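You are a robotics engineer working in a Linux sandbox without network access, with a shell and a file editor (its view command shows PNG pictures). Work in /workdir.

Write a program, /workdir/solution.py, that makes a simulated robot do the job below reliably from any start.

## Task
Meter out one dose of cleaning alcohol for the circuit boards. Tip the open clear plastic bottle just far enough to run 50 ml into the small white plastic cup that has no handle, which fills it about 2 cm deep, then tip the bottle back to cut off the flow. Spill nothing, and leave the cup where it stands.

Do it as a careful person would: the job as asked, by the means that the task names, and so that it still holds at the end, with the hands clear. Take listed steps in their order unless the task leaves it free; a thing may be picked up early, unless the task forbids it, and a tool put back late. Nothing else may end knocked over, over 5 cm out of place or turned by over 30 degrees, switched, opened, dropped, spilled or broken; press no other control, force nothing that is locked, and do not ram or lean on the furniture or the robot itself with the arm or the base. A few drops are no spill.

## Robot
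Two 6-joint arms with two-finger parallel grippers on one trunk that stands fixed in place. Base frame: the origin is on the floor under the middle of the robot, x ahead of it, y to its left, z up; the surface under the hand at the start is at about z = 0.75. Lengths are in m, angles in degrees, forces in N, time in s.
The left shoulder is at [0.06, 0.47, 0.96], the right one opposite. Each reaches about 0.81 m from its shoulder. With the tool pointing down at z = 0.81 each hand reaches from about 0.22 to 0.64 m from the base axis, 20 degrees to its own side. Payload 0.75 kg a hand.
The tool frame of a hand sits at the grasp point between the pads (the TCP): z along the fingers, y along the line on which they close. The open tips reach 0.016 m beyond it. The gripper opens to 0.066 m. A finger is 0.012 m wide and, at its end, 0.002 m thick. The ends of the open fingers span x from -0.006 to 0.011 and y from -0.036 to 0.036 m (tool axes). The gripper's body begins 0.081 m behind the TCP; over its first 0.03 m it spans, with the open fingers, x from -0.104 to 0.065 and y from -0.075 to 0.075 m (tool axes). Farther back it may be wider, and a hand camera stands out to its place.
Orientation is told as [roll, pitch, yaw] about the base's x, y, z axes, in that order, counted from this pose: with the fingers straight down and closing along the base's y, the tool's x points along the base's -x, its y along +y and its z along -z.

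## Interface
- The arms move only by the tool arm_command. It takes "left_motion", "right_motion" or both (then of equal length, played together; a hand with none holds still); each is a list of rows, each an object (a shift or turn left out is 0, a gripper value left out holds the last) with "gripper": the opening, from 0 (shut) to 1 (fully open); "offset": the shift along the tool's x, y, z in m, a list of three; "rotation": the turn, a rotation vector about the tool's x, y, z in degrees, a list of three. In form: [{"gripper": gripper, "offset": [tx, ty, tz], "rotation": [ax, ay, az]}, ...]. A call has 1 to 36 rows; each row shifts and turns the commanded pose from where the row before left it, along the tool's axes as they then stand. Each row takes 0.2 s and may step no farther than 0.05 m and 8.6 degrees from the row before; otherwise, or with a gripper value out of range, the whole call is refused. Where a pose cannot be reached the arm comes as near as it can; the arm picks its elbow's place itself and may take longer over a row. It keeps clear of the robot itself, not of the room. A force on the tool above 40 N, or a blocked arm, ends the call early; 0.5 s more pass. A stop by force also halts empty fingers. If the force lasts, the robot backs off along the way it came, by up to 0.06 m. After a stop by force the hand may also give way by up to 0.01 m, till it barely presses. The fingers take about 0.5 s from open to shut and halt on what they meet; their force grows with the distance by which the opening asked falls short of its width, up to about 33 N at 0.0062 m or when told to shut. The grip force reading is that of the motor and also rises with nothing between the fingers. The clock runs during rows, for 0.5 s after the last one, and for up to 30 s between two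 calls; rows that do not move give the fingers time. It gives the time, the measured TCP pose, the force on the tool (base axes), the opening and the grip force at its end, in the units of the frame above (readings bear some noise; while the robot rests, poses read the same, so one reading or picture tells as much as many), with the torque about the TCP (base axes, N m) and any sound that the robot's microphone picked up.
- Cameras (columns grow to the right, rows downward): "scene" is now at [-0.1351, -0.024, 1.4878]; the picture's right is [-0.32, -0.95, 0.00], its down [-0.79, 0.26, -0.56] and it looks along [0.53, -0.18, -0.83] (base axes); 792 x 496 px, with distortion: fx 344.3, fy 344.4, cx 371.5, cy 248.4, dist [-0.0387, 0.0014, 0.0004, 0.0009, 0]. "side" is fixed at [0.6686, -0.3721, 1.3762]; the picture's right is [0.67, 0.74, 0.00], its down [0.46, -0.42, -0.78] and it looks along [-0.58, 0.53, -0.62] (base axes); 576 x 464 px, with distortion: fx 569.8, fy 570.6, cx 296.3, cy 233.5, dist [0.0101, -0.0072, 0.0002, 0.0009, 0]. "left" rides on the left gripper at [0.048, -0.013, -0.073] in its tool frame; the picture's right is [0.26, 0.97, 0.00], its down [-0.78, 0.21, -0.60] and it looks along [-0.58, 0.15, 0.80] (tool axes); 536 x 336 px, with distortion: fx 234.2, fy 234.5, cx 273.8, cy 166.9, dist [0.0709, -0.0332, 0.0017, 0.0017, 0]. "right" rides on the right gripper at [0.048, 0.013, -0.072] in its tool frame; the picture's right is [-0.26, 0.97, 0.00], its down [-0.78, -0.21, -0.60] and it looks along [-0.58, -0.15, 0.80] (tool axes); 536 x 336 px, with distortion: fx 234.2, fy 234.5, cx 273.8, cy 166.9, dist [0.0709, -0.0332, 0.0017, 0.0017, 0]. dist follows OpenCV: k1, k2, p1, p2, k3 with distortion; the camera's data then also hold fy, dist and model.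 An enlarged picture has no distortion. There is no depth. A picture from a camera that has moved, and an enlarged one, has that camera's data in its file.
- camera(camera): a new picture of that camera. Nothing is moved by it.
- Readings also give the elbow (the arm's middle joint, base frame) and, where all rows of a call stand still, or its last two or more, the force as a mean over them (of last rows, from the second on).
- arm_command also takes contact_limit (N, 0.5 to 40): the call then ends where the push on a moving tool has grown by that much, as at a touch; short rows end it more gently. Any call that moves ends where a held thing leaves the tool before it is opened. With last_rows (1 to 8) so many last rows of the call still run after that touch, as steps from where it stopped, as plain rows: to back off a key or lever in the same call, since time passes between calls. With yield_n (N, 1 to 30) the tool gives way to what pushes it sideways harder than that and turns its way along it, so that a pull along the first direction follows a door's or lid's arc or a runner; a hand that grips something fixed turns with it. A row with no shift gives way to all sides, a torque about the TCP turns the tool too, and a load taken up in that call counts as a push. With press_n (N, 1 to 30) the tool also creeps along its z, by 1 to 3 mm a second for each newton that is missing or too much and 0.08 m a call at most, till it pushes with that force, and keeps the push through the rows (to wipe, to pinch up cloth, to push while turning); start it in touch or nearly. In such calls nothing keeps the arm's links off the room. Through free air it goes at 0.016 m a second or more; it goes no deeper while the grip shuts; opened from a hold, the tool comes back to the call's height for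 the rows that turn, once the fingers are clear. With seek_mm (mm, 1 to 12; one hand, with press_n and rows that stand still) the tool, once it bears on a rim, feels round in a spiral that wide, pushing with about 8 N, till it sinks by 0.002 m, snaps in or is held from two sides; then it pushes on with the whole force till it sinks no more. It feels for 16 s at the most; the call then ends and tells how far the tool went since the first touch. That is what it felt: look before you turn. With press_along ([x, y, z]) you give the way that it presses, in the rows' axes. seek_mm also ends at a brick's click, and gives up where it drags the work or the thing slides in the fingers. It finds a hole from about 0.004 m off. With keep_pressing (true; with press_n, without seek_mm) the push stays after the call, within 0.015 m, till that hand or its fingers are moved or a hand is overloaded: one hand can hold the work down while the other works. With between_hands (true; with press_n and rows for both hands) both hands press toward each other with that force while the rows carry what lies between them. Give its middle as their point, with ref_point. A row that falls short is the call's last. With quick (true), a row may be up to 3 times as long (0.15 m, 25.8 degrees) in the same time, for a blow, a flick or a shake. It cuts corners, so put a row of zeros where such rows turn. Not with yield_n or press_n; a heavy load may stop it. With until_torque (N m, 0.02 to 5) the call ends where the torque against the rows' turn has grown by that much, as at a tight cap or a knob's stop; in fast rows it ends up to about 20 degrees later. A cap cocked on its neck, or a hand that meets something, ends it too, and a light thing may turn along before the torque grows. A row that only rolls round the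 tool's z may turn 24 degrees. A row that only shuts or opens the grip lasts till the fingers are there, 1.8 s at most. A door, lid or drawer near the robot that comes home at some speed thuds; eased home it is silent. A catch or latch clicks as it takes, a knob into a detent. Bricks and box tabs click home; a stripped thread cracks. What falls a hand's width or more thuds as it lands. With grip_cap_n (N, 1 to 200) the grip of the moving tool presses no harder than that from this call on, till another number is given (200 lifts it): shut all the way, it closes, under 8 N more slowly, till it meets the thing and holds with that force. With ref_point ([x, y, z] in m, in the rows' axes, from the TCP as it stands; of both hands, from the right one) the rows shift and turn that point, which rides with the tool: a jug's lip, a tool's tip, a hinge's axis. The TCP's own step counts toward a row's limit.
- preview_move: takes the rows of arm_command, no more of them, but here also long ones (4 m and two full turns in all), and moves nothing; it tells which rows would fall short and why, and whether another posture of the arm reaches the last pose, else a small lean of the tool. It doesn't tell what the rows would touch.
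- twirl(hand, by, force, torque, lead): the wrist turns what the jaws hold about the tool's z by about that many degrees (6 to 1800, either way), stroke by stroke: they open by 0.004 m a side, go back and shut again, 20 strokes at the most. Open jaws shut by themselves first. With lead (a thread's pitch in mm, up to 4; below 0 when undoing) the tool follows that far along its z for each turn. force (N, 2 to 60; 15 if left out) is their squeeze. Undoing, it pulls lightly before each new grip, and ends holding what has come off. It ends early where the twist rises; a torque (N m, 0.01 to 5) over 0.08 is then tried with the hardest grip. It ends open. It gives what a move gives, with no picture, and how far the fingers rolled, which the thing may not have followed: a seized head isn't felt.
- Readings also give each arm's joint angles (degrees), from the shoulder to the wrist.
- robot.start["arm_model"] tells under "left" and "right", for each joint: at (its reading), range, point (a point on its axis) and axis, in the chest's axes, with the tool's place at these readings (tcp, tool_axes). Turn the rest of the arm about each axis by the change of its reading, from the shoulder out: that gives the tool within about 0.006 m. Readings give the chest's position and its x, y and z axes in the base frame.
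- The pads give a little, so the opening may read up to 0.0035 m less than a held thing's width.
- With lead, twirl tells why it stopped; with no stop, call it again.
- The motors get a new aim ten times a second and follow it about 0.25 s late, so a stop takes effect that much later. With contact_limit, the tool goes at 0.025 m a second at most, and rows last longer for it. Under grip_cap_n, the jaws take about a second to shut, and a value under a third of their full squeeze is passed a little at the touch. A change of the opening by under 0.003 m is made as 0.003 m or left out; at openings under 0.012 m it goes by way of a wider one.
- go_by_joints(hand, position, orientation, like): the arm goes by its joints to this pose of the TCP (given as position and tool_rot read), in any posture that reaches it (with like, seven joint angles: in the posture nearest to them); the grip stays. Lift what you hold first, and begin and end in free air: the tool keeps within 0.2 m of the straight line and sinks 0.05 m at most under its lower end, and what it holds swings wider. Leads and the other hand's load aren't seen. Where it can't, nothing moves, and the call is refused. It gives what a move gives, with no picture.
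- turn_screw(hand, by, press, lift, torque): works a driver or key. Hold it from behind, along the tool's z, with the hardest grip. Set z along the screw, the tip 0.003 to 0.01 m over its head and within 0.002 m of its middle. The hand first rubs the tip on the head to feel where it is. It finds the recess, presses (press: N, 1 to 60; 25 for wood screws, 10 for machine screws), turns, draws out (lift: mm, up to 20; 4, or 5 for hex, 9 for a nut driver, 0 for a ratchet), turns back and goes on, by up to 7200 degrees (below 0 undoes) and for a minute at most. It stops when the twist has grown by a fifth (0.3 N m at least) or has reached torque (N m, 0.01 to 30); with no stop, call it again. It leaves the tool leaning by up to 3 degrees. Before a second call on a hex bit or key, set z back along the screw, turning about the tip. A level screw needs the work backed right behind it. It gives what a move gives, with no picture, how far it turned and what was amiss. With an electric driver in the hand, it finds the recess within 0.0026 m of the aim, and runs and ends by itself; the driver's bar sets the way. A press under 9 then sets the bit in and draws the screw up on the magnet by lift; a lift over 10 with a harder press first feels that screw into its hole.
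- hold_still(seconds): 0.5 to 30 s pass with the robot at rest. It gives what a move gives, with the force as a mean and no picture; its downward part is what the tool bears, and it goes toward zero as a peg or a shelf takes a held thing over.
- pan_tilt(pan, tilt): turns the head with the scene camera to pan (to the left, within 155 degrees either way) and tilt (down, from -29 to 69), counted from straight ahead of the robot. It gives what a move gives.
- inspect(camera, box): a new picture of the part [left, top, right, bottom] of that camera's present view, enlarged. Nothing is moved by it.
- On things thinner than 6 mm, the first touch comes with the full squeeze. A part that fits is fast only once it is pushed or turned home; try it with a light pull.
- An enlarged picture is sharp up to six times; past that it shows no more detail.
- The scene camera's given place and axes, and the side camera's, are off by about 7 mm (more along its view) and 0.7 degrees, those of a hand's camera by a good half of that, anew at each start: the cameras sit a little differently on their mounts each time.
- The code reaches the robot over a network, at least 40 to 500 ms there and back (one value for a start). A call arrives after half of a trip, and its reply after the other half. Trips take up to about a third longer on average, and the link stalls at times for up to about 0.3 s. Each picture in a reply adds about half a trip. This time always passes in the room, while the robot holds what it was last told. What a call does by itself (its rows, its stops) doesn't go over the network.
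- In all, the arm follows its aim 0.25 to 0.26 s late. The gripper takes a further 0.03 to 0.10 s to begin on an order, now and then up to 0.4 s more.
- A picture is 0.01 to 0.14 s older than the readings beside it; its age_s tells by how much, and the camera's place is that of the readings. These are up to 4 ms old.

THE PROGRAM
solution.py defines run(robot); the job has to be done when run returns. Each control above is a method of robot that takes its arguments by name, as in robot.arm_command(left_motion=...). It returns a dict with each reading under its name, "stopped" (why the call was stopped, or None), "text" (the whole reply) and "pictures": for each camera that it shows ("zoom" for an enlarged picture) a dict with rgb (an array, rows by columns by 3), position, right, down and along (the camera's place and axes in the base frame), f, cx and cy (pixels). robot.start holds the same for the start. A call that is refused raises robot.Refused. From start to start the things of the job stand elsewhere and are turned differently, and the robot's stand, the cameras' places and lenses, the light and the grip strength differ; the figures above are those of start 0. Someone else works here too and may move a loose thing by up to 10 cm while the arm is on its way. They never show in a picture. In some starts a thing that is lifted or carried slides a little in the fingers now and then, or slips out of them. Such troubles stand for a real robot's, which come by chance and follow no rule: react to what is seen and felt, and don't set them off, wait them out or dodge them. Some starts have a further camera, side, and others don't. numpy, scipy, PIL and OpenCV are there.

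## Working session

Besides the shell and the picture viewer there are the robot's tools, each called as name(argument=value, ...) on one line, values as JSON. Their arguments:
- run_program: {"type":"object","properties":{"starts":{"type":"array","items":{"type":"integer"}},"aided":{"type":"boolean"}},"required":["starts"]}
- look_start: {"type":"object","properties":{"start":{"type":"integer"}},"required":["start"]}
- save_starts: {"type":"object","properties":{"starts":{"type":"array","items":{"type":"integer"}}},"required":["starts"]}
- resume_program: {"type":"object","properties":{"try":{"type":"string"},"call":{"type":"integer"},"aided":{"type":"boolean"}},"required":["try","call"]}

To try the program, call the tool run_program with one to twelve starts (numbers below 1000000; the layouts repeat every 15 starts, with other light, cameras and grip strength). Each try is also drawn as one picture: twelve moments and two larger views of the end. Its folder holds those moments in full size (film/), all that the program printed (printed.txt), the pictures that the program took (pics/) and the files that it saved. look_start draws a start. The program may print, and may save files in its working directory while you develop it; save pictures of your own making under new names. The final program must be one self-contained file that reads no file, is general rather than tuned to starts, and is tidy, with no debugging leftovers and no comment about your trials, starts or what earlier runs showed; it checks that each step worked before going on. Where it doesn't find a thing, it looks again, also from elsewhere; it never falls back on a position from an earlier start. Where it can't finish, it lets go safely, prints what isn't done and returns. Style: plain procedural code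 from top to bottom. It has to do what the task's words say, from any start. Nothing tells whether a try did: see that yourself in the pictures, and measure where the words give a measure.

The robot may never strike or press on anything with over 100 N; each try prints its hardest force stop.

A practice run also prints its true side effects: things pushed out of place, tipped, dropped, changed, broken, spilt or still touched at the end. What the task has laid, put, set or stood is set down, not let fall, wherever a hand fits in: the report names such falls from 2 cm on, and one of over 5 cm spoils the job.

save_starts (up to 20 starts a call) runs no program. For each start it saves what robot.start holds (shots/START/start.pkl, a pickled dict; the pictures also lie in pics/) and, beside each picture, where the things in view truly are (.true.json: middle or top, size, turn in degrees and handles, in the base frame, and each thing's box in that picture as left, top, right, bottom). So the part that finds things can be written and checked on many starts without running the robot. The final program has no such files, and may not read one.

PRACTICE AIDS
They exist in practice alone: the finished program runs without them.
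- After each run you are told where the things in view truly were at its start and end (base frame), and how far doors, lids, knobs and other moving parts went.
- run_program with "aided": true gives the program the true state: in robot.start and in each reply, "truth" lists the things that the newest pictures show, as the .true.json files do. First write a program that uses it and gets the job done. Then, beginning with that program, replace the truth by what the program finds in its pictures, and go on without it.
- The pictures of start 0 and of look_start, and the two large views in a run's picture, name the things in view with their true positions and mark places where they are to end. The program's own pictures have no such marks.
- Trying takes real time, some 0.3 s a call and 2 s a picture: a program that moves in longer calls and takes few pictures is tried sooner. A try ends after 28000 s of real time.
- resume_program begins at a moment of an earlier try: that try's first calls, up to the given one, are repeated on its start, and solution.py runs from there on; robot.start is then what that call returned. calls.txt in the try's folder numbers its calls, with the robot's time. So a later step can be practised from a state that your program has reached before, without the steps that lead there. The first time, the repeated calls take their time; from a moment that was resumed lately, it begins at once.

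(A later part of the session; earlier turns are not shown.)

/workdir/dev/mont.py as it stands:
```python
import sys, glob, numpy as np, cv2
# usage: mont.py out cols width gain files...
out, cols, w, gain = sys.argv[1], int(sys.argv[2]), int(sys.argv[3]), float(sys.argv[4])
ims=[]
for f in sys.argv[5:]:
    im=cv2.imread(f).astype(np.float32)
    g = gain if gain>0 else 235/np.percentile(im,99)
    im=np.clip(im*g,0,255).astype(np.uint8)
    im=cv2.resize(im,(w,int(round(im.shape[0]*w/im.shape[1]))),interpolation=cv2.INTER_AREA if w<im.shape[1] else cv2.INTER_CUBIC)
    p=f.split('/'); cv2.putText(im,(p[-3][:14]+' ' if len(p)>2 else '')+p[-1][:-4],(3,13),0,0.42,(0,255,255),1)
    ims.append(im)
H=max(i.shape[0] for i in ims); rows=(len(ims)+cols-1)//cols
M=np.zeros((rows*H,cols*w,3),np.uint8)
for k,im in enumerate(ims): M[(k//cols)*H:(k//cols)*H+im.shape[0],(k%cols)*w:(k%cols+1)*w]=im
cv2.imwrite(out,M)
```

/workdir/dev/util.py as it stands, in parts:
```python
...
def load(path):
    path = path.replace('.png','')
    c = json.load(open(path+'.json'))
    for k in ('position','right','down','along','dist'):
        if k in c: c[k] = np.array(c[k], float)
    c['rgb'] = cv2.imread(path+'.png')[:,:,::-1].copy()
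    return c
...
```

```bash
cd /workdir; cat dev/vis.py dev/t1.py dev/t3.py dev/t4.py dev/util.py
```

```text
from scipy.ndimage import map_coordinates
from scipy.optimize import least_squares
CUP = dict(rim_r=0.040, rim_z=0.0548, foot_r=0.0302, in_r=0.0367, in_z=0.0547, floor_r=0.0277, floor_z=0.003)
BOT = dict(r=0.0283, label_z=0.0278, lo_z=0.0759, hi_z=0.0831, ring_r=0.0144, ring_z=0.1207, ring_t=0.0015, mouth_r=0.012, h=0.138)
def project(cam, X):
    d = np.asarray(X, float) - cam['position']
    z = np.maximum(d @ cam['along'], 1e-3)
    x, y = d @ cam['right'] / z, d @ cam['down'] / z
    if 'dist' in cam:
        k1, k2, p1, p2, k3 = cam['dist']
        r2 = np.minimum(x * x + y * y, 2.2)
        k = 1 + r2 * (k1 + r2 * (k2 + r2 * k3))
        x, y = x * k + 2 * p1 * x * y + p2 * (r2 + 2 * x * x), y * k + p1 * (r2 + 2 * y * y) + 2 * p2 * x * y
    return np.stack([cam['cx'] + cam['f'] * x, cam['cy'] + cam.get('fy', cam['f']) * y], -1)
def channels(cam, blur=1.0):
    rgb = cv2.GaussianBlur(cam['rgb'].astype(np.float32), (0, 0), blur) + 6
    return np.log(rgb.mean(2)), np.log(rgb[..., 2] / rgb[..., 0])
def sample(image, uv):
    return map_coordinates(image, [uv[..., 1], uv[..., 0]], order=1, cval=np.nan)
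def facing(cam, foot, axis):
    d = cam['position'] - foot
    e1 = unit(d - axis * (d @ axis))
    return np.array([e1, np.cross(axis, e1), axis]), d @ e1, d @ axis
def arc(r, z, a0, a1, n, out, kind):
    """out: (radial, axial) direction towards the far side of the edge"""
    a = np.radians(np.linspace(a0, a1, n)); c, s, o = np.cos(a), np.sin(a), np.zeros(n)
    return np.c_[r * c, r * s, o + z, -s, c, o, out[0] * c, out[0] * s, o + out[1], o + kind]
def flank(r0, z0, r1, z1, ang, n, kind):
    t = np.linspace(0, 1, n); r, z, o = r0 + (r1 - r0) * t, z0 + (z1 - z0) * t, np.zeros(n)
    return np.vstack([np.c_[r * c, r * s, z, o + (r1 - r0) * c, o + (r1 - r0) * s, o + z1 - z0, o + c, o + s, o, o + kind]
                      for c, s in ((np.cos(np.radians(g)), np.sin(np.radians(g))) for g in (ang, -ang))])
COOL, LIGHT, ANY, DARK = 0, 1, 2, 3
def cup_edges(rho, h, S=CUP):
    k = (S['rim_r'] - S['foot_r']) / S['rim_z']
    g = np.degrees(np.arccos(np.clip((S['foot_r'] + k * h) / rho, -0.95, 0.95)))
    return np.vstack([arc(S['rim_r'], S['rim_z'], g + 5, 355 - g, 60, (1, 0), COOL),
                      arc(S['foot_r'], 0, -g + 8, g - 8, 22, (1, 0), COOL),
                      flank(*np.array([[S['foot_r'] + k * z, z] for z in (0.005, 0.046)]).ravel(), g, 10, COOL),
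                      arc(S['in_r'], S['in_z'], -45, 45, 22, (-1, 0), LIGHT)])
def bottle_edges(rho, h, S=BOT):
    g = np.degrees(np.arccos(min(S['r'] / rho, 0.95)))
    return np.vstack([arc(S['r'], S['lo_z'], -g + 8, g - 8, 30, (0, -1), COOL),
                      arc(S['r'], S['hi_z'], -g + 8, g - 8, 30, (0, 1), COOL),
                      arc(S['r'], S['label_z'], -g + 10, g - 10, 16, (0, -1), ANY),
                      flank(S['r'], S['label_z'] + 0.003, S['r'], S['lo_z'] - 0.002, g, 14, ANY),
                      flank(S['r'], S['lo_z'] + 0.001, S['r'], S['hi_z'] - 0.001, g, 4, COOL),
                      arc(S['ring_r'], S['ring_z'] - S['ring_t'], -100, 100, 24, (1, -0.5), COOL)])
def place(cam, model, foot, axis):
    F, rho, h = facing(cam, foot, axis); E = model(rho, h)
    P = foot + E[:, :3] @ F; uv = project(cam, P)
    t = project(cam, P + 1e-4 * E[:, 3:6] @ F) - uv
    n = np.c_[t[:, 1], -t[:, 0]] / (np.linalg.norm(t, axis=1, keepdims=True) + 1e-12)
    n *= np.sign(((project(cam, P + 1e-4 * E[:, 6:9] @ F) - uv) * n).sum(1, keepdims=True))
    return P, uv, n, E[:, 9]
def contrast(chans, uv, n, kind, gap):
    dl, dc = (sample(c, uv - gap * n) - sample(c, uv + gap * n) for c in chans)
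    both = np.hypot(dl, dc)
    s = np.select([kind == COOL, kind == LIGHT, kind == DARK], [np.where(dc > 0, np.minimum(both, 2 * dc), dc), dl, -dl], both)
    return np.nan_to_num(s)
def snap(chans, uv, n, kind, reach, least=0.05):
    t = np.arange(-reach, reach + 0.01, 0.5)
    s = contrast(chans, uv[:, None] + t[None, :, None] * n[:, None], n[:, None], kind[:, None], 1.0)
    i = np.argmax((s * (1 - 0.4 * (t / reach) ** 2))[:, 1:-1], 1) + 1; j = np.arange(len(i))
    a, b, c = s[j, i - 1], s[j, i], s[j, i + 1]
    off = t[i] + 0.5 * np.clip(0.5 * (a - c) / np.minimum(a - 2 * b + c, -1e-6), -1, 1)
    return off, (b > least) & (b >= a) & (b >= c)
def fit(cam, model, foot, axis, reaches, shift_sd=(0.03, 0.03, 0.03), tilt_sd=4.0, blur=1.0):
    chans = channels(cam, blur); foot0, axis0 = foot, axis
    for reach in reaches:
        P, uv, n, kind = place(cam, model, foot, axis)
        off, ok = snap(chans, uv, n, kind, reach)
        F = facing(cam, foot, axis)[0]; mid = P.mean(0); soft = max(0.7, reach / 5)
        def moved(x, X): return (X - mid) @ rotv(x[3:] @ F[:2]).T + mid + x[:3] / 1000
        def misfit(x):
            e = (((project(cam, moved(x, P)) - uv) * n).sum(1) - off)[ok] / soft
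            return np.r_[np.sign(e) * np.sqrt(np.log1p(e * e)), (moved(x, foot) - foot0) / shift_sd,
                         (rotv(x[3:] @ F[:2]) @ axis - axis0) / np.radians(tilt_sd)]
        x = least_squares(misfit, np.zeros(5), diff_step=None, max_nfev=25).x
        foot, axis = moved(x, foot), rotv(x[3:] @ F[:2]) @ axis
    P, uv, n, kind = place(cam, model, foot, axis)
    off, ok = snap(chans, uv, n, kind, 3)
    return foot, axis, ok & (np.abs(off) < 1.5)
from util import *
exec(open('kin.py').read()); exec(open('vis.py').read())
np.set_printoptions(precision=4,suppress=True,linewidth=200)
def show(c,model,foot,axis,good,s=1):
    im=bright(c['rgb'],s); P,uv,n,k=place(c,model,foot,axis)
    dots(im,uv[good],(0,255,0),s); dots(im,uv[~good],(0,0,255),s); return im
def coarse(c,model,foot,axis,W=60,step=2):
    ch=channels(c,2.5); P,uv,n,k=place(c,model,foot,axis)
    g=np.stack(np.meshgrid(np.arange(-W,W+1,step),np.arange(-W,W+1,step)),-1).reshape(-1,2)
    s=np.clip(contrast(ch,uv[None]+g[:,None],n[None],k[None],3),-.2,.25).mean(1)
    du,dv=g[s.argmax()]; z=(P.mean(0)-c['position'])@c['along']
    return foot+(du*c['right']+dv*c['down'])*z/c['f']
if __name__=='__main__':
  ims=[]
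  for f in ['002_start0/pics/002_zoom','002_start0/pics/003_zoom','003_start0/pics/011_zoom','005_start0/pics/004_zoom']:
    c=load('../runs/'+f); foot=coarse(c,cup_edges,np.array([.35,.078,.75]),UP,100,3)
    foot,axis,good=fit(c,cup_edges,foot,UP,(12,8,5,3,3)); print(f,foot,axis,good.mean()); ims.append(show(c,cup_edges,foot,axis,good))
  for f in ['002_start0/pics/001_zoom','003_start0/pics/019_zoom']:
    c=load('../runs/'+f); foot=coarse(c,bottle_edges,np.array([.4,-.102,.75]),UP,100,3)
    foot,axis,good=fit(c,bottle_edges,foot,UP,(12,8,5,3,3)); print(f,foot,axis,good.mean()); ims.append(show(c,bottle_edges,foot,axis,good))
  tile(ims,2,'/tmp/m.png')
exec(open('t1.py').read().split("if __name__")[0])
import glob, pickle, sys
def unwrap(c,foot,axis,z,ang):
    F=facing(c,foot,axis)[0]; r=CUP['floor_r']+(z-CUP['floor_z'])*(CUP['in_r']-CUP['floor_r'])/(CUP['in_z']-CUP['floor_z'])
    a=np.radians(ang); X=np.stack([r[:,None]*np.cos(a),r[:,None]*np.sin(a),z[:,None]+0*a],-1)
    uv=project(c,foot+X@F); return np.stack([sample(c['rgb'][...,k].astype(np.float32),uv) for k in range(3)],-1)
if __name__=='__main__':
  ims=[]
  fs=[('005_start0/pics/%s_zoom'%k,np.array([.35,.078,.75])) for k in ('007','066','070','075','080','081')]+[('003_start0/pics/011_zoom',np.array([.35,.078,.75]))]
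  for d in sorted(glob.glob('../runs/006_*'))[:5]:
    z=sorted(glob.glob(d+'/pics/*zoom.png')); T=pickle.load(open(d+'/truth.pkl','rb'))['C']; T=np.r_[T[:2],0.75]
    fs+=[(z[1][8:],T),(z[3][8:],T)]
  for f,T in fs[:16]:
    c=load('../runs/'+f); foot=coarse(c,cup_edges,T,UP,90,3); foot,axis,good=fit(c,cup_edges,foot,UP,(12,8,5,3,3))
    z=np.arange(0.040,-0.005,-0.0002); U=unwrap(c,foot,axis,z,np.linspace(80,280,380))
    im=bright(np.nan_to_num(U)); 
    for h in (0,0.003,0.01,0.02,0.03): y=int(round((0.040-h)/0.0002)); cv2.line(im,(0,y),(12,y),(0,255,0),1); cv2.line(im,(186,y),(194,y),(0,255,0),1)
    cv2.putText(im,f[4:]+' %.2f'%good.mean(),(15,12),0,.4,(0,255,255)); ims.append(im)
  tile(ims,4,'/tmp/m.png')
exec(open('t1.py').read().split("if __name__")[0])
import glob,pickle
# nominal cameras in the tool frame
def nominal(c,hand):
    g=1 if hand=='right' else -1
    al=unit([-0.5772,-0.1525*g,0.8022]); rt=unit([-0.2555*g,0.9668,0]); rt=unit(rt-al*(al@rt))
    return dict(c,position=np.array([0.0484,0.0128*g,-0.0724]),right=rt,along=al,down=np.cross(al,rt))
pics=[]
for i in range(20):
    for h in ('left','right'): pics.append((h,nominal(load(f'../shots/{i}/pics/000_{h}'),h)))
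for d in sorted(glob.glob('../runs/006_*')):
    for h in ('left','right'): pics.append((h,nominal(load(d+f'/pics/000_{h}'),h)))
def back(c,u,v,y):
    xy=cv2.undistortPoints(np.array([[[u,v]]],float),np.array([[c['f'],0,c['cx']],[0,c['fy'],c['cy']],[0,0,1]]),c['dist'])[0,0]
    d=c['along']+xy[0]*c['right']+xy[1]*c['down']; return c['position']+d*(y-c['position'][1])/d[1]
c=pics[0][1]; k=536/700
for u,v,y in ((258,131,-.033),(258,162,-.033),(200,250,-.033),(150,140,-.04),(470,182,.033),(455,207,.033),(485,300,.033),(560,230,.04)): print(back(c,u*k,v*k,y))
# outline: x+ corner, x- corner, point down the x- edge, point down the x+ outer edge
W=np.array([[0.010,0.034,0.015],[-0.005,0.033,0.016],[-0.010,0.033,-0.02],[0.017,0.043,-0.015]])
def wire(W):
    P=[];T=[];D=[]
    for g in (1,-1):
        V=W*[1,g,1]
        for a,b,n,out in ((0,1,6,[0,-g*.5,1]),(1,2,12,[-1,0,0]),(0,3,12,[1,g*.5,0])):
            t=np.linspace(.12,.88 if n==6 else 1,n)[:,None]; P.append(V[a]+(V[b]-V[a])*t); T.append(np.tile(V[b]-V[a],(n,1))); D.append(np.tile(out,(n,1)))
    return np.vstack(P),np.vstack(T),np.vstack(D)
def lay(c,W,s):
    P,T,D=wire(W); P=P+s; uv=project(c,P); t=project(c,P+1e-3*T)-uv; n=np.c_[t[:,1],-t[:,0]]/np.linalg.norm(t,axis=1,keepdims=True)
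    n*=np.sign(((project(c,P+1e-4*D)-uv)*n).sum(1,keepdims=True)); return P,uv,n
ch=[channels(c,0.8) for h,c in pics]; S=np.zeros((len(pics),3))
G=np.stack(np.meshgrid(*[np.arange(-8,8.1,1)]*3),-1).reshape(-1,3)/1000
for it in range(3):
    for j,(h,c) in enumerate(pics):
        P,uv,n=lay(c,W,0); u=project(c,P[None]+G[:,None])
        S[j]=G[np.clip(contrast(ch[j],u,n[None],np.full((1,len(n)),DARK),2.0),-.3,.7).mean(1).argmax()]
    for reach in (6,3):
        obs=[]
        for j,(h,c) in enumerate(pics):
            P,uv,n=lay(c,W,S[j]); off,ok=snap(ch[j],uv,n,np.full(len(n),DARK),reach,0.15); obs.append((uv+off[:,None]*n,n,ok))
        def res(x):
            W2=W+x[:12].reshape(4,3)/1000; out=[x[:12]/20,[(W2[1,1]-0.033)*1e4,(W2[2,1]-0.033)*1e4,(W2[2,2]+0.02)*1e4,(W2[3,2]+0.015)*1e4]]; P=wire(W2)[0]
            for j,((h,c),(q,n,ok)) in enumerate(zip(pics,obs)):
                s=S[j]+x[12+3*j:][:3]/1000; e=((project(c,P+s)-q)*n).sum(1)[ok]; out+=[np.sign(e)*np.sqrt(np.log1p(e*e)),s/0.004]
            return np.concatenate(out)
        x=least_squares(res,np.zeros(12+3*len(pics)),max_nfev=4).x; W=W+x[:12].reshape(4,3)/1000; S=S+x[12:].reshape(-1,3)/1000
    print(W.round(4).tolist(),S.mean(0),S.std(0),abs(S).max(0))
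ims=[]
for j in (0,1,4,5,10,11):
    c=pics[j][1]; im=bright(c['rgb'],1); dots(im,lay(c,W,S[j])[1],(0,255,0)); ims.append(im)
tile(ims,3,'/tmp/m.png')
import json, numpy as np, cv2
def load(path):
    path = path.replace('.png','')
    c = json.load(open(path+'.json'))
    for k in ('position','right','down','along','dist'):
        if k in c: c[k] = np.array(c[k], float)
    c['rgb'] = cv2.imread(path+'.png')[:,:,::-1].copy()
    return c
def bright(rgb, s=1):
    im = rgb[:,:,::-1].astype(np.float32); im = np.clip(im*235/np.percentile(im,99),0,255).astype(np.uint8)
    return cv2.resize(im,None,fx=s,fy=s,interpolation=cv2.INTER_CUBIC) if s!=1 else np.ascontiguousarray(im)
def dots(im, uv, col, s=1, r=1):
    for u,v in np.reshape(uv,(-1,2)):
        if np.isfinite(u) and abs(u)<1e4 and abs(v)<1e4: cv2.circle(im,(int(((u+.5)*s-.5)*16),int(((v+.5)*s-.5)*16)),int(r*16),col,-1,cv2.LINE_AA,4)
def tile(ims, cols, path):
    H=max(i.shape[0] for i in ims); W=max(i.shape[1] for i in ims); rows=(len(ims)+cols-1)//cols
    M=np.zeros((rows*H,cols*W,3),np.uint8)
    for k,im in enumerate(ims): M[(k//cols)*H:(k//cols)*H+im.shape[0],(k%cols)*W:(k%cols)*W+im.shape[1]]=im
    cv2.imwrite(path,M)
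def grid(im, x0, y0, s, step=20):
    h,w=im.shape[:2]
    for x in range((x0//step+1)*step, x0+w//s, step):
        X=int((x-x0+.5)*s); cv2.line(im,(X,0),(X,8),(0,255,0),1); cv2.putText(im,str(x),(X-12,20),0,0.35,(0,255,0),1)
    for y in range((y0//step+1)*step, y0+h//s, step):
        Y=int((y-y0+.5)*s); cv2.line(im,(0,Y),(8,Y),(0,255,0),1); cv2.putText(im,str(y),(10,Y+4),0,0.35,(0,255,0),1)
```

```bash
cd /workdir; cat dev/e2.py dev/e3.py; nproc; ls runs; ls runs/006_start21 runs/006_start21/pics
```

```text
def settle(robot, hand, p, R, n=2, **kw):
    r = move(robot, hand, p, R, **kw)
    for k in range(n):
        pm, Rm = pose_of(r, hand)
        if np.linalg.norm(pm-p) < 0.002: break
        r = move(robot, hand, CMD[hand][0] + 0.7*(p-pm), R, **kw)
    return r
def run(robot):
    s = robot.start
    B = np.array(truth(s,'alcohol bottle')['centre']); C = np.array(truth(s,'weighing cup')['centre'])
    A = {h: arm_of(s,h) for h in ('left','right')}
    for h in A: CMD[h] = pose_of(s,h)
    robot.pan_tilt(pan=0,tilt=55)
    Rl = aim(-30, 75); pl = C - aim(-30,57)[:,2]*0.28 - Rl @ np.array([0.048,-0.013,-0.072])
    print(pl, ik(A['left'],pl,Rl))
    r = move(robot,'left',pl,Rl); rep('left',r,'left')
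    fl = robot.camera(camera='left')['pictures']['left']
    zoom(robot,'left',fl,C,0.06)
    Rg = aim(80, 25); pg = np.array([B[0]+0.008,B[1],0.75+HG+0.004])
    pre = pg - Rg[:,2]*0.10 + [0,0,0.05]
    q = ik(A['right'],pre,Rg); print(q)
    r = robot.go_by_joints(hand='right',position=pre.tolist(),orientation=rpy(Rg),like=q.tolist()); CMD['right']=(pre,Rg); rep('pre',r,'right')
    zoom(robot,'left',fl,C,0.06)
    fs = robot.camera(camera='scene')['pictures']['scene']; fd = robot.camera(camera='side')['pictures']['side']
    r = settle(robot,'right',pg-Rg[:,2]*0.06,Rg); rep('pre2',r,'right')
    robot.camera(camera='right')
    r = settle(robot,'right',pg,Rg,step=0.006); rep('at',r,'right'); print(truth(r,'alcohol bottle'))
    robot.camera(camera='right'); zoom(robot,'scene',fs,B,0.1)
    r = play(robot,'right',[CMD['right']]*4,grip=0.0,grip_cap_n=20); rep('grip',r,'right'); print(truth(r,'alcohol bottle'))
    robot.camera(camera='right'); zoom(robot,'scene',fs,B,0.1)
    r = move(robot,'right',pg+[0,0,0.035],Rg,step=0.008); rep('lift',r,'right'); print(truth(robot.camera(camera='right'),'alcohol bottle'))
    psi,phi=125,45
    r = move(robot,'right',*pour_pose(lip_at(C,psi,0),psi,phi,0,25),step=0.015,turn=3); rep('by',r,'right')
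    r = play(robot,'right',[pour_pose(lip_at(C,psi,t),psi,phi,t,25) for t in np.arange(2,61,2)]); rep('60',r,'right')
    robot.camera(camera='right'); robot.camera(camera='left'); robot.camera(camera='side'); robot.camera(camera='scene')
    for th in range(62,99,3):
        r = play(robot,'right',[pour_pose(lip_at(C,psi,t),psi,phi,t,25) for t in (th-2,th-1,th)]); rep(str(th),r,'right')
        if th<74: continue
        z=zoom(robot,'left',fl,C+[0,0,0.02],0.07); print(truth(robot.hold_still(seconds=1),'alcohol bottle'))
        zoom(robot,'scene',fs,C+[0,0,0.02],0.08)
    r = play(robot,'right',[pour_pose(lip_at(C,psi,t),psi,phi,t,25) for t in np.arange(96,-1,-3)]); rep('0',r,'right')
    zoom(robot,'left',fl,C,0.06); zoom(robot,'scene',fs,C,0.06); zoom(robot,'side',fd,C,0.06)
    r = move(robot,'right',pg+[0,0,0.035],Rg,step=0.015,turn=3)
    r = move(robot,'right',pg,Rg,step=0.005); rep('down',r,'right')
    r = play(robot,'right',[CMD['right']]*3,grip=1.0)
    r = move(robot,'right',pg-Rg[:,2]*0.08,Rg,step=0.01)
    zoom(robot,'scene',fs,B,0.1)
def run(robot):
    s = robot.start
    A = {h: arm_of(s,h) for h in ('left','right')}
    for h in A: CMD[h] = pose_of(s,h)
    for h,g in (('left',1),('right',-1)):
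        move(robot,h,np.array([0.30,0.36*g,1.06]),aim(-25*g,90),step=0.03,turn=6)
    robot.pan_tilt(pan=0,tilt=56)
    r = robot.camera(camera='scene'); fs = r['pictures']['scene']
    B = np.array(truth(r,'alcohol bottle')['centre']); C = np.array(truth(r,'weighing cup')['centre'])
    pickle.dump(dict(B=B,C=C),open('truth.pkl','wb'))
    zoom(robot,'scene',fs,B,0.1); zoom(robot,'scene',fs,C,0.1)
    robot.camera(camera='left'); robot.camera(camera='right')
    az = np.degrees(np.arctan2(*(B-A['right']['S'])[1::-1]))+15
    Rg = aim(az, 25); pg = np.array([B[0],B[1],0.75+0.07])
    pre = pg - Rg[:,2]*0.09 + [0,0,0.06]
    q = ik(A['right'],pre,Rg)
    try:
        r = robot.go_by_joints(hand='right',position=pre.tolist(),orientation=rpy(Rg),like=q.tolist()); CMD['right']=(pre,Rg)
        r = move(robot,'right',pg-Rg[:,2]*0.08,Rg)
        f = robot.camera(camera='right')['pictures']['right']; zoom(robot,'right',f,B,0.09)
    except robot.Refused as e: print(e)
    az = np.degrees(np.arctan2(*(C-A['left']['S'])[1::-1]))
    Rl = aim(az, 75); pl = C - aim(az,57)[:,2]*0.28 - Rl @ np.array([0.048,-0.013,-0.072])
    r = move(robot,'left',pl,Rl)
    fl = robot.camera(camera='left')['pictures']['left']; zoom(robot,'left',fl,C,0.07)
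2
002_start0
003_start0
004_start0
005_start0
006_start21
006_start22
006_start23
006_start24
006_start25
006_start26
006_start27
006_start28
runs/006_start21:
calls.txt
film
film.png
pics
printed.txt
solution.py
truth.pkl

runs/006_start21/pics:
000_left.json
000_left.png
000_right.json
000_right.png
000_scene.json
000_scene.png
000_side.json
000_side.png
005_scene.json
005_scene.png
006_zoom.json
006_zoom.png
007_zoom.json
007_zoom.png
008_left.json
008_left.png
009_right.json
009_right.png
013_right.json
013_right.png
014_zoom.json
014_zoom.png
016_left.json
016_left.png
017_zoom.json
017_zoom.png
```

```bash
cd /workdir; python3 dev/mont.py /tmp/m.png 3 600 0 runs/006_start21/pics/005_scene.png runs/006_start21/pics/006_zoom.png runs/006_start21/pics/013_right.png runs/005_start0/pics/070_zoom.png runs/005_start0/pics/075_zoom.png runs/005_start0/pics/080_zoom.png; cat runs/005_start0/printed.txt | cut -c1-260 | tail -32; cat runs/006_start21/pics/005_scene.json
```

```text
at t 14.3 err [-3.5  -4.14 -8.61] [-0.5  0.9 -0.2] q [30.9, 37.3, 0.0, 115.0, 114.9, 48.8, -151.2] F [-9.4, -6.3, 3.9] gap 0.0661 0.1
{'name': 'alcohol bottle', 'centre': [0.4, -0.102, 0.819], 'size': [0.056, 0.056, 0.138], 'yaw': 129.0, 'tilt': 0, 'foot_top_z': [0.75, 0.888]}
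grip t 16.6 err [-3.2  -3.74 -9.01] [-0.7  0.9 -0.4] q [31.0, 37.3, 0.0, 114.8, 114.9, 48.5, -151.0] F [-5.6, -5.2, 2.2] gap 0.0538 18.3
{'name': 'alcohol bottle', 'centre': [0.398, -0.102, 0.819], 'size': [0.056, 0.056, 0.138], 'yaw': 129.0, 'tilt': 0, 'foot_top_z': [0.75, 0.888]}
lift t 18.2 err [ -4.1  -1.9 -22.3] [-1.5  1.9  0.1] q [31.0, 33.9, 0.0, 115.7, 111.4, 47.1, -146.4] F [10.2, 7.0, -13.4] gap 0.0538 18.1
{'name': 'alcohol bottle', 'centre': [0.395, -0.103, 0.836], 'size': [0.056, 0.056, 0.138], 'yaw': 129.0, 'tilt': 1, 'foot_top_z': [0.766, 0.906]}
by t 20.3 err [-3.7916 -5.5369 -8.4   ] [-0.8  0.7  0.2] q [41.7, 36.1, 0.0, 102.7, 113.1, 37.7, -137.0] F [-11.0, -10.8, 4.2] gap 0.0535 17.5
60 t 26.9 err [ -2.2487  -5.379  -10.6253] [-0.7  0.9 -0. ] q [61.0, 35.6, 0.0, 89.0, -43.4, 27.4, -8.1] F [-7.2, -16.3, 3.7] gap 0.0535 17.8
62 t 28.6 err [ -2.4794  -4.9774 -10.1181] [-0.9  0.7 -0. ] q [62.0, 36.3, 0.0, 87.9, -45.5, 29.7, -7.1] F [-6.6, -16.3, 2.8] gap 0.0535 17.1
65 t 29.7 err [ -1.5773  -5.7651 -10.3646] [-0.5  1.2 -0.5] q [63.1, 37.3, 0.0, 86.3, -46.8, 32.8, -6.8] F [-6.6, -16.4, 3.7] gap 0.0535 17.3
68 t 30.9 err [ -2.5671  -5.4229 -10.1705] [-0.7  0.9 -0.3] q [64.0, 37.9, 0.0, 85.3, -49.0, 35.6, -6.5] F [-6.1, -18.2, 1.9] gap 0.0535 17.5
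71 t 32.1 err [-2.1357 -6.3535 -9.8247] [-0.6  0.8 -0.3] q [64.6, 38.4, 0.0, 84.6, -50.9, 38.1, -6.5] F [-6.0, -17.3, 2.1] gap 0.0535 17.3
74 t 33.3 err [-2.7821 -5.4589 -9.8161] [-0.8  0.7 -0.3] q [65.5, 39.3, 0.0, 83.1, -52.3, 41.3, -7.1] F [-6.7, -16.8, 1.7] gap 0.0535 17.7
{'name': 'alcohol bottle', 'centre': [0.373, 0.033, 0.849], 'size': [0.056, 0.056, 0.138], 'yaw': 134.0, 'tilt': 72, 'foot_top_z': [0.8, 0.898]}
77 t 36.3 err [ -2.5051  -5.5404 -10.4334] [-0.5  0.7 -0.3] q [66.2, 40.1, 0.0, 82.2, -53.9, 43.6, -7.2] F [-7.9, -18.7, 2.5] gap 0.0535 18.1
{'name': 'alcohol bottle', 'centre': [0.374, 0.033, 0.848], 'size': [0.056, 0.056, 0.138], 'yaw': 135.0, 'tilt': 74, 'foot_top_z': [0.802, 0.894]}
80 t 39.3 err [-1.5043 -5.6988 -9.9655] [-0.3  1.  -0.3] q [66.7, 40.8, 0.0, 80.9, -54.9, 46.0, -8.2] F [-5.9, -19.0, 2.2] gap 0.0535 17.6
{'name': 'alcohol bottle', 'centre': [0.376, 0.033, 0.849], 'size': [0.056, 0.056, 0.138], 'yaw': 137.0, 'tilt': 77, 'foot_top_z': [0.806, 0.892]}
83 t 42.3 err [ -1.1793  -6.0345 -10.601 ] [-0.5  0.8 -0.5] q [67.5, 41.8, 0.0, 79.5, -56.3, 49.1, -9.0] F [-7.6, -19.1, 2.5] gap 0.0535 18.2
{'name': 'alcohol bottle', 'centre': [0.375, 0.034, 0.85], 'size': [0.056, 0.056, 0.138], 'yaw': 140.0, 'tilt': 80, 'foot_top_z': [0.81, 0.89]}
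86 t 45.3 err [ -1.7301  -6.0475 -10.5285] [-0.7  0.8 -0.3] q [68.2, 42.5, 0.0, 78.2, -57.4, 51.9, -10.2] F [-7.1, -19.0, 1.7] gap 0.0535 17.3
{'name': 'alcohol bottle', 'centre': [0.375, 0.034, 0.851], 'size': [0.056, 0.056, 0.138], 'yaw': 147.0, 'tilt': 84, 'foot_top_z': [0.815, 0.887]}
89 t 48.3 err [ -1.7573  -5.4372 -11.3368] [-0.6  1.  -0.5] q [68.9, 43.5, 0.0, 76.6, -58.3, 54.6, -11.3] F [-6.1, -19.7, 2.1] gap 0.0535 17.4
{'name': 'alcohol bottle', 'centre': [0.375, 0.034, 0.853], 'size': [0.056, 0.056, 0.138], 'yaw': 159.0, 'tilt': 86, 'foot_top_z': [0.819, 0.886]}
92 t 51.3 err [ -1.8615  -5.0024 -10.7145] [-0.6  0.9 -0.3] q [69.6, 44.4, 0.0, 75.3, -59.7, 57.1, -12.5] F [-6.4, -18.1, 1.2] gap 0.0535 18.1
{'name': 'alcohol bottle', 'centre': [0.374, 0.035, 0.855], 'size': [0.056, 0.056, 0.138], 'yaw': -156.0, 'tilt': 89, 'foot_top_z': [0.825, 0.884]}
95 t 54.5 err [ -1.0438  -4.8417 -10.6506] [-0.5  0.9 -0.3] q [70.2, 45.4, 0.0, 73.7, -60.9, 59.7, -13.8] F [-5.9, -20.9, 1.2] gap 0.0535 17.7
{'name': 'alcohol bottle', 'centre': [0.375, 0.036, 0.857], 'size': [0.056, 0.056, 0.138], 'yaw': -92.0, 'tilt': 93, 'foot_top_z': [0.825, 0.889]}
98 t 57.5 err [ -1.4057  -4.653  -10.3339] [-0.6  0.9 -0.3] q [70.9, 46.4, 0.0, 72.0, -61.8, 62.6, -15.5] F [-6.6, -20.8, 2.1] gap 0.0535 18.7
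{'name': 'alcohol bottle', 'centre': [0.374, 0.037, 0.86], 'size': [0.056, 0.056, 0.138], 'yaw': -75.0, 'tilt': 95, 'foot_top_z': [0.824, 0.896]}
0 t 66.5 err [-1.0916  0.2631 -3.1   ] [-0.8 -0.3 -0. ] q [42.3, 36.0, 0.0, 101.5, 113.0, 36.5, -136.9] F [2.4, 3.4, 4.3] gap 0.0532 19.4
down t 71.0 err [-4.2 -1.5 -0.4] [-0.2  0.5 -0. ] q [31.1, 36.6, 0.0, 115.8, 115.5, 49.3, -152.0] F [-11.4, -5.1, 12.5] gap 0.0535 19.0
{"position": [-0.1313, -0.0, 1.4877], "right": [-0.0006, -1.0, 0.0], "down": [-0.8285, 0.0005, -0.5599], "along": [0.5599, -0.0003, -0.8285], "f": 401.8, "cx": 371.5, "cy": 248.4, "fy": 401.9, "dist": [-0.0387, 0.0014, 0.0004, 0.0009, 0], "model": "radial", "age_s": 0.092}
```

View /tmp/m.png

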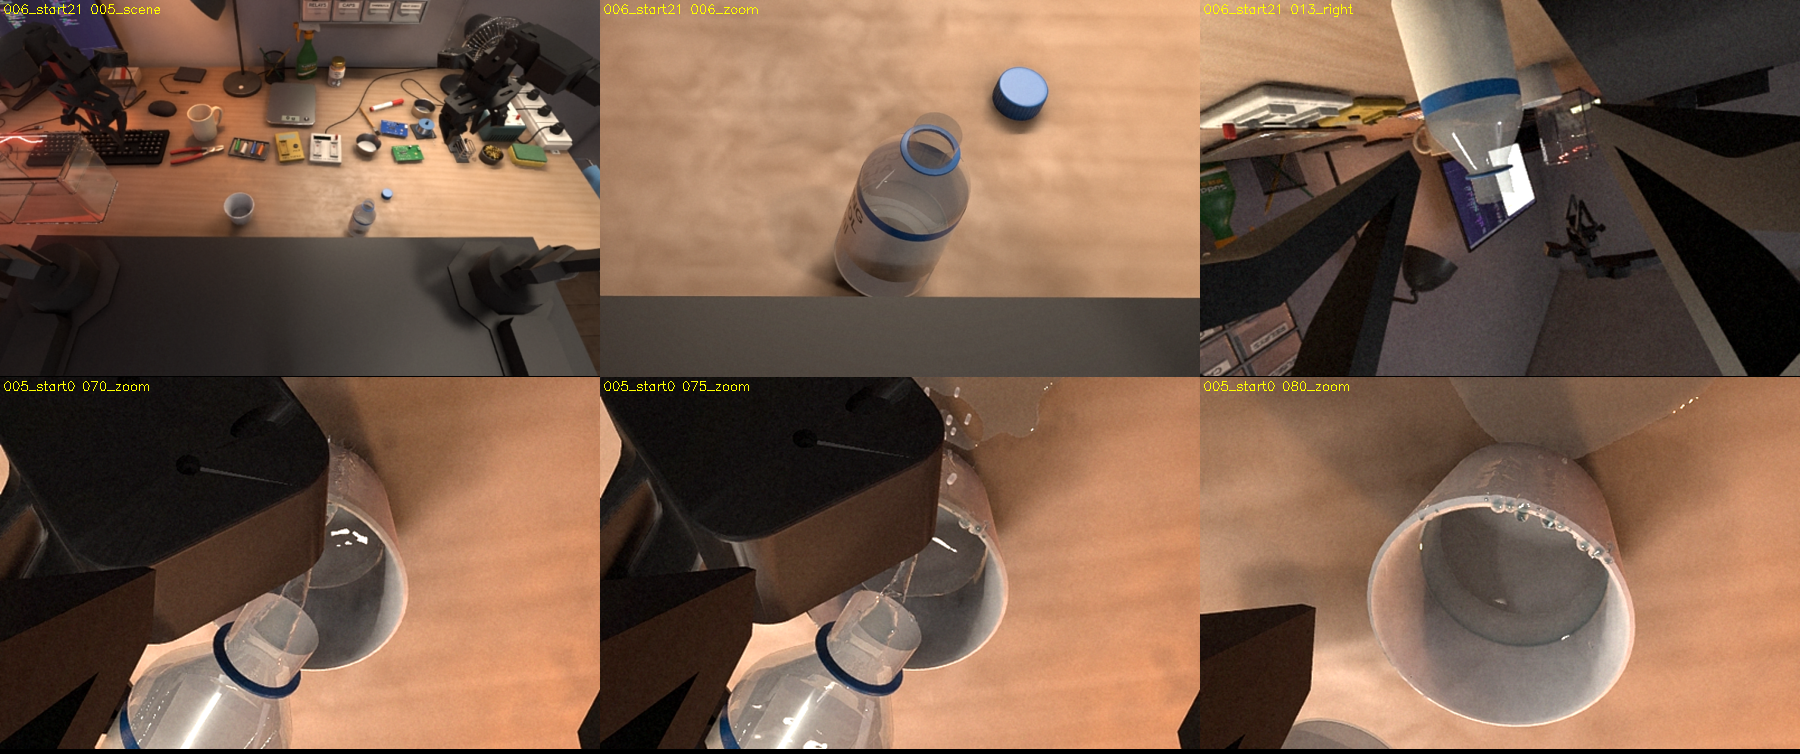

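```bash
cd /workdir; python3 dev/mont.py /tmp/m.png 2 800 0 shots/6/pics/000_side.png shots/0/pics/000_side.png shots/6/pics/000_scene.png runs/005_start0/film/*06*.png; ls runs/005_start0/film; python3 - <<'E'
import json,pickle,glob,numpy as np
for i in range(15):
    T={}
    for f in glob.glob(f'shots/{i}/pics/*.true.json'):
        j=json.load(open(f)); j=j if isinstance(j,list) else j.get('things',j)
        for t in j: T[t['name']]=t
    s=pickle.load(open(f'shots/{i}/start.pkl','rb'))
    print(i,[ (k[:6],T[k]['centre'][:2]) for k in T if k in('alcohol bottle','weighing cup') or 'lid' in k or 'cap' in k], s['chest position'], 'side' in s['pictures'])
print(list(T)); print(s.keys())
E
```

```text
00_0s.png
01_7s.png
02_13s.png
03_18s.png
04_27s.png
05_27s.png
06_39s.png
07_45s.png
08_51s.png
09_57s.png
10_72s.png
11_75s.png
0 [('alcoho', [0.4, -0.102]), ('weighi', [0.35, 0.078]), ('lid', [0.4, -0.3])] [-0.0001, -0.0001, 0.9602] True
1 [('alcoho', [0.298, -0.096]), ('weighi', [0.377, 0.072]), ('lid', [0.4, -0.2])] [-0.0001, 0.0, 0.9601] True
2 [('alcoho', [0.447, -0.116]), ('weighi', [0.285, 0.119]), ('lid', [0.4, -0.2])] [-0.0001, -0.0001, 0.96] True
3 [('alcoho', [0.361, -0.04]), ('weighi', [0.449, 0.135]), ('lid', [0.4, -0.25])] [-0.0, 0.0, 0.9601] True
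4 [('alcoho', [0.365, 0.036]), ('weighi', [0.437, 0.157]), ('lid', [0.4, -0.2])] [-0.0001, 0.0001, 0.96] True
5 [('alcoho', [0.473, -0.258]), ('weighi', [0.312, -0.051]), ('lid', [0.4, -0.3])] [0.0001, -0.0002, 0.9599] True
6 [('alcoho', [0.241, -0.202]), ('weighi', [0.283, 0.118]), ('lid', [0.35, -0.3])] [0.0001, -0.0, 0.9599] True
7 [('alcoho', [0.487, -0.14]), ('weighi', [0.46, 0.114]), ('lid', [0.45, -0.25])] [0.0001, -0.0, 0.9599] True
8 [('alcoho', [0.312, -0.113]), ('weighi', [0.299, 0.157]), ('lid', [0.35, -0.25])] [-0.0001, -0.0001, 0.96] True
9 [('alcoho', [0.391, -0.042]), ('weighi', [0.278, 0.11]), ('lid', [0.4, -0.2])] [-0.0, 0.0002, 0.96] True
10 [('alcoho', [0.47, -0.149]), ('weighi', [0.487, 0.184]), ('lid', [0.45, -0.25])] [-0.0001, 0.0001, 0.9599] True
11 [('alcoho', [0.451, -0.111]), ('weighi', [0.408, 0.027]), ('lid', [0.4, -0.25])] [0.0, -0.0002, 0.9602] True
12 [('alcoho', [0.438, -0.015]), ('weighi', [0.446, 0.172]), ('lid', [0.4, -0.2])] [0.0001, 0.0002, 0.9599] True
13 [('alcoho', [0.477, -0.215]), ('weighi', [0.307, 0.006]), ('lid', [0.4, -0.25])] [-0.0001, 0.0, 0.9601] True
14 [('alcoho', [0.293, -0.142]), ('weighi', [0.459, 0.107]), ('lid', [0.4, -0.3])] [-0.0, -0.0001, 0.96] True
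['alcohol bottle', 'weighing cup', 'rechargeable cell', 'cell tray', 'lid', 'pliers', 'test button', 'cell tester', 'mug', 'cell charger', 'charger switch', 'steel dish', 'keypad double zero key']
dict_keys(['stopped', 'text', 'time', 'left_position', 'left_tool_rot', 'left_contact_force', 'left_wrist_torque', 'left_finger_gap', 'left_grip_force', 'left_joint angles', 'left_elbow', 'right_position', 'right_tool_rot', 'right_contact_force', 'right_wrist_torque', 'right_finger_gap', 'right_grip_force', 'right_joint angles', 'right_elbow', 'chest position', 'chest axes', 'head pan, tilt', 'pictures', 'arm_model'])
```

View /tmp/m.png

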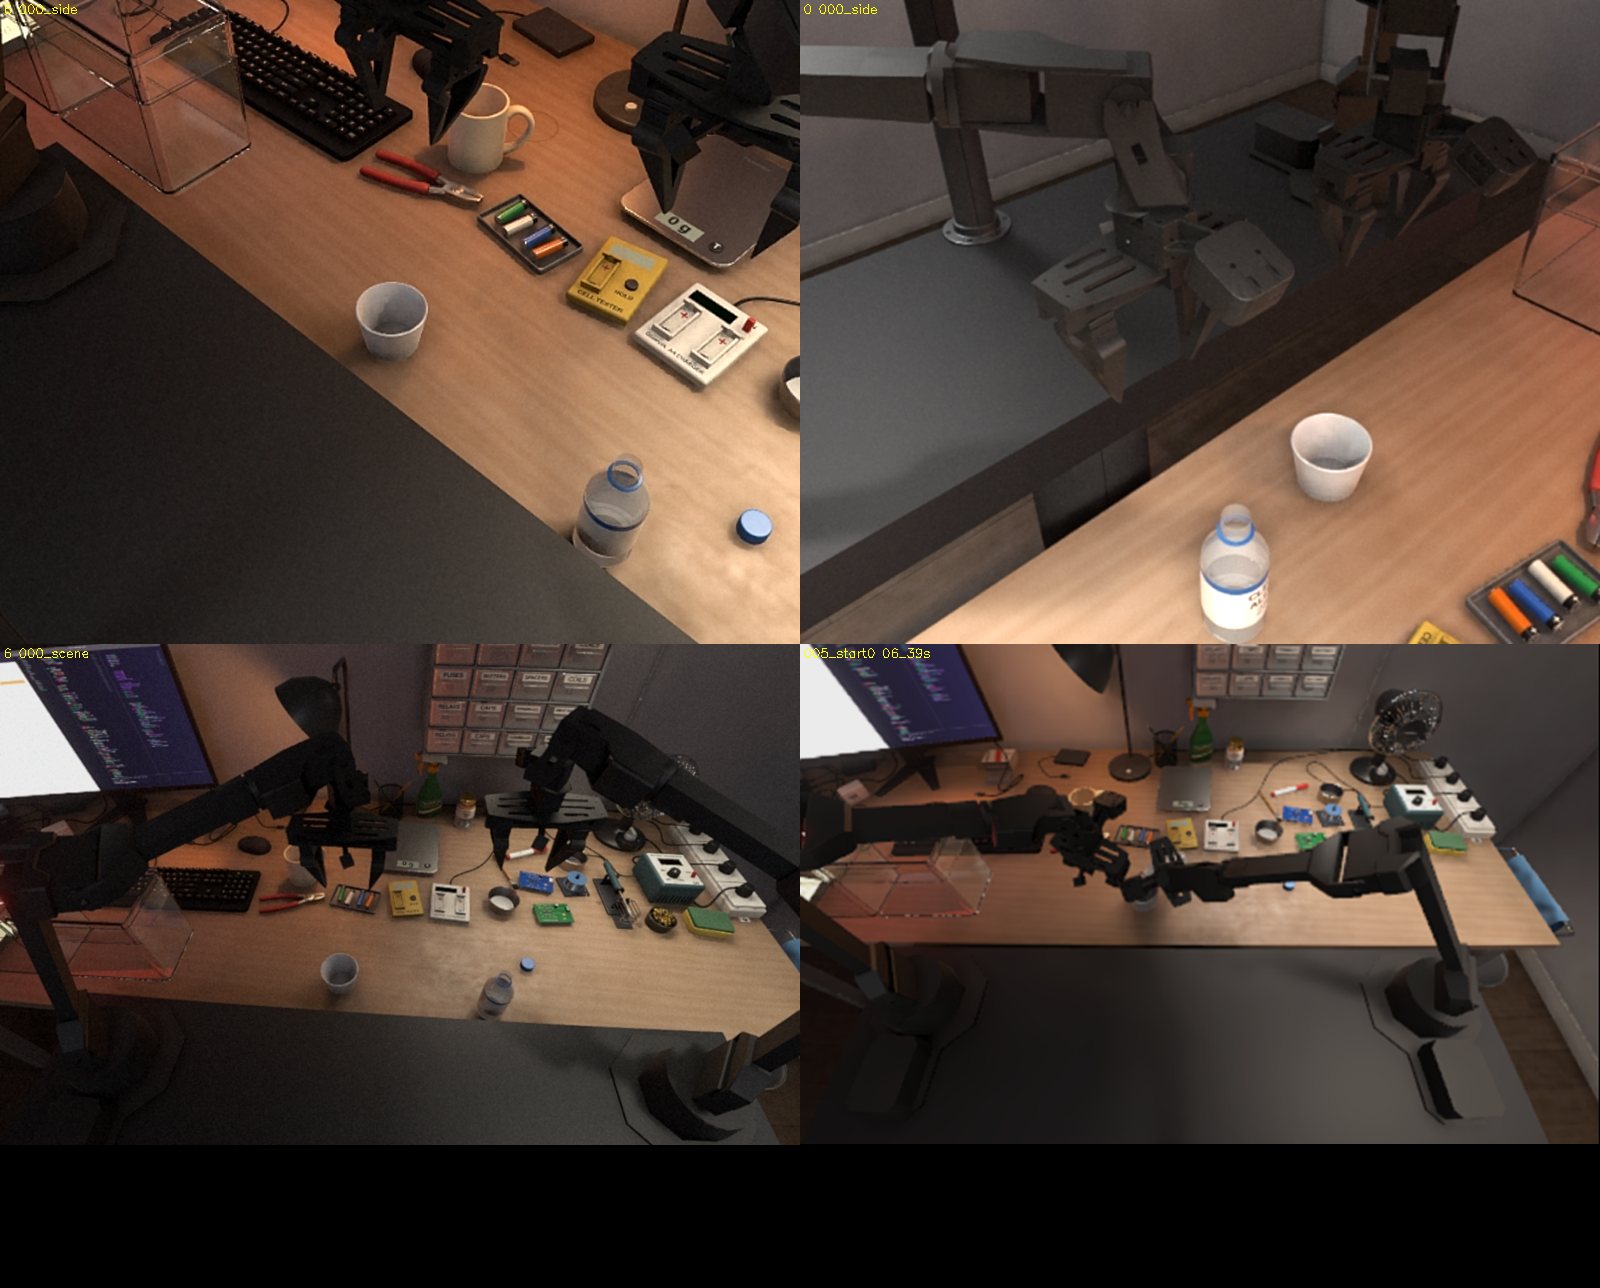

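```bash
cd /workdir/dev; python3 - <<'E'
from util import *
exec(open('kin.py').read())
def ray(c,u,v):
    xy=cv2.undistortPoints(np.array([[[u,v]]],float),np.array([[c['f'],0,c['cx']],[0,c['fy'],c['cy']],[0,0,1]]),c['dist'])[0,0]
    return c['along']+xy[0]*c['right']+xy[1]*c['down']
c=load('../shots/0/pics/000_side'); s=load('../runs/006_start21/pics/005_scene')
d=ray(s,371,313)
for uv in ((0,425),(150,342)):
  e=ray(c,*uv)
  A=np.array([[d[0],-e[0]],[d[2],-e[2]]]); t=np.linalg.solve(A,(c['position']-s['position'])[[0,2]]); print(s['position']+d*t[0])
e=ray(c,100,460); print(c['position']+e*(0.75-c['position'][2])/e[2])
import pickle
st=pickle.load(open('../shots/0/start.pkl','rb')); print(st['arm_model']['right']); print(st['text'][:1500])
E
cat /workdir/runs/005_start0/calls.txt | head -20
```

```text
[1.79048261e-01 7.63269656e-04 8.19483256e-01]
[1.81424272e-01 7.69113211e-04 8.14367422e-01]
[ 0.2443731  -0.30095461  0.75      ]
{'at': [51.74, 16.17, 0.0, 77.82, 0.07, 86.66, 51.6], 'range': [[-175.0, 175.0], [-104.0, 70.0], [0.0, 0.0], [2.0, 178.0], [-175.0, 175.0], [-105.0, 126.0], [-175.0, 175.0]], 'point': [[0.06, -0.47, -0.048], [0.06, -0.47, 0.0], [0.06, -0.47, 0.0], [0.1472, -0.3595, 0.2716], [0.2707, -0.2029, 0.2577], [0.3325, -0.1245, 0.2507], [0.3317, -0.1254, 0.146]], 'axis': [[0.0, 0.0, 1.0], [-0.7852, 0.6193, 0.0], [0.0, 0.0, 0.0], [-0.7852, 0.6193, 0.0], [0.6178, 0.7833, -0.0694], [-0.7851, 0.6194, 0.0013], [-0.0079, -0.008, -0.9999]], 'slides': [False, False, False, False, False, False, False], 'tcp': [0.331, -0.1261, 0.051], 'tool_axes': [[-1.0, -0.0015, 0.0071], [-0.0015, 1.0, -0.008], [-0.0071, -0.008, -0.9999]]}
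time: 0.0
left_position: [0.33, 0.1276, 1.01]
left_tool_rot: [0.6, 0.5, -0.1]
left_contact_force: [-0.2, -0.6, -1.2]
left_wrist_torque: [0.0, 0.0, 0.04]
left_finger_gap: 0.0661
left_grip_force: 0.1
left_joint angles: [51.7, 16.0, 0.0, 78.3, 0.1, 86.6, 51.6]
left_elbow: [0.1471, 0.36, 1.232]
right_position: [0.3311, -0.1259, 1.011]
right_tool_rot: [-0.5, 0.4, 0.1]
right_contact_force: [0.1, -0.1, -0.3]
right_wrist_torque: [0.0, 0.0, 0.02]
right_finger_gap: 0.0661
right_grip_force: 0.1
right_joint angles: [51.7, 16.2, 0.0, 77.8, 0.1, 86.7, 51.6]
right_elbow: [0.1472, -0.3599, 1.2321]
chest position: [-0.0001, -0.0001, 0.9602]
chest axes: [[1.0, 0.0, 0.0], [0.0, 1.0, 0.0], [0.0, 0.0, 1.0]]
head pan, tilt: [-18.4, 55.9]
1 1.3 s pan_tilt
2 3.3 s arm_command
3 3.4 s camera
4 3.5 s inspect
5 6.8 s go_by_joints
6 6.8 s inspect
7 7.0 s camera
8 7.1 s camera
9 8.5 s arm_command
10 9.3 s arm_command
11 10.1 s arm_command
12 10.2 s camera
13 12.8 s arm_command
14 13.6 s arm_command
15 14.3 s arm_command
16 14.4 s camera
17 14.7 s inspect
18 16.6 s arm_command
19 16.6 s camera
20 16.7 s inspect
```

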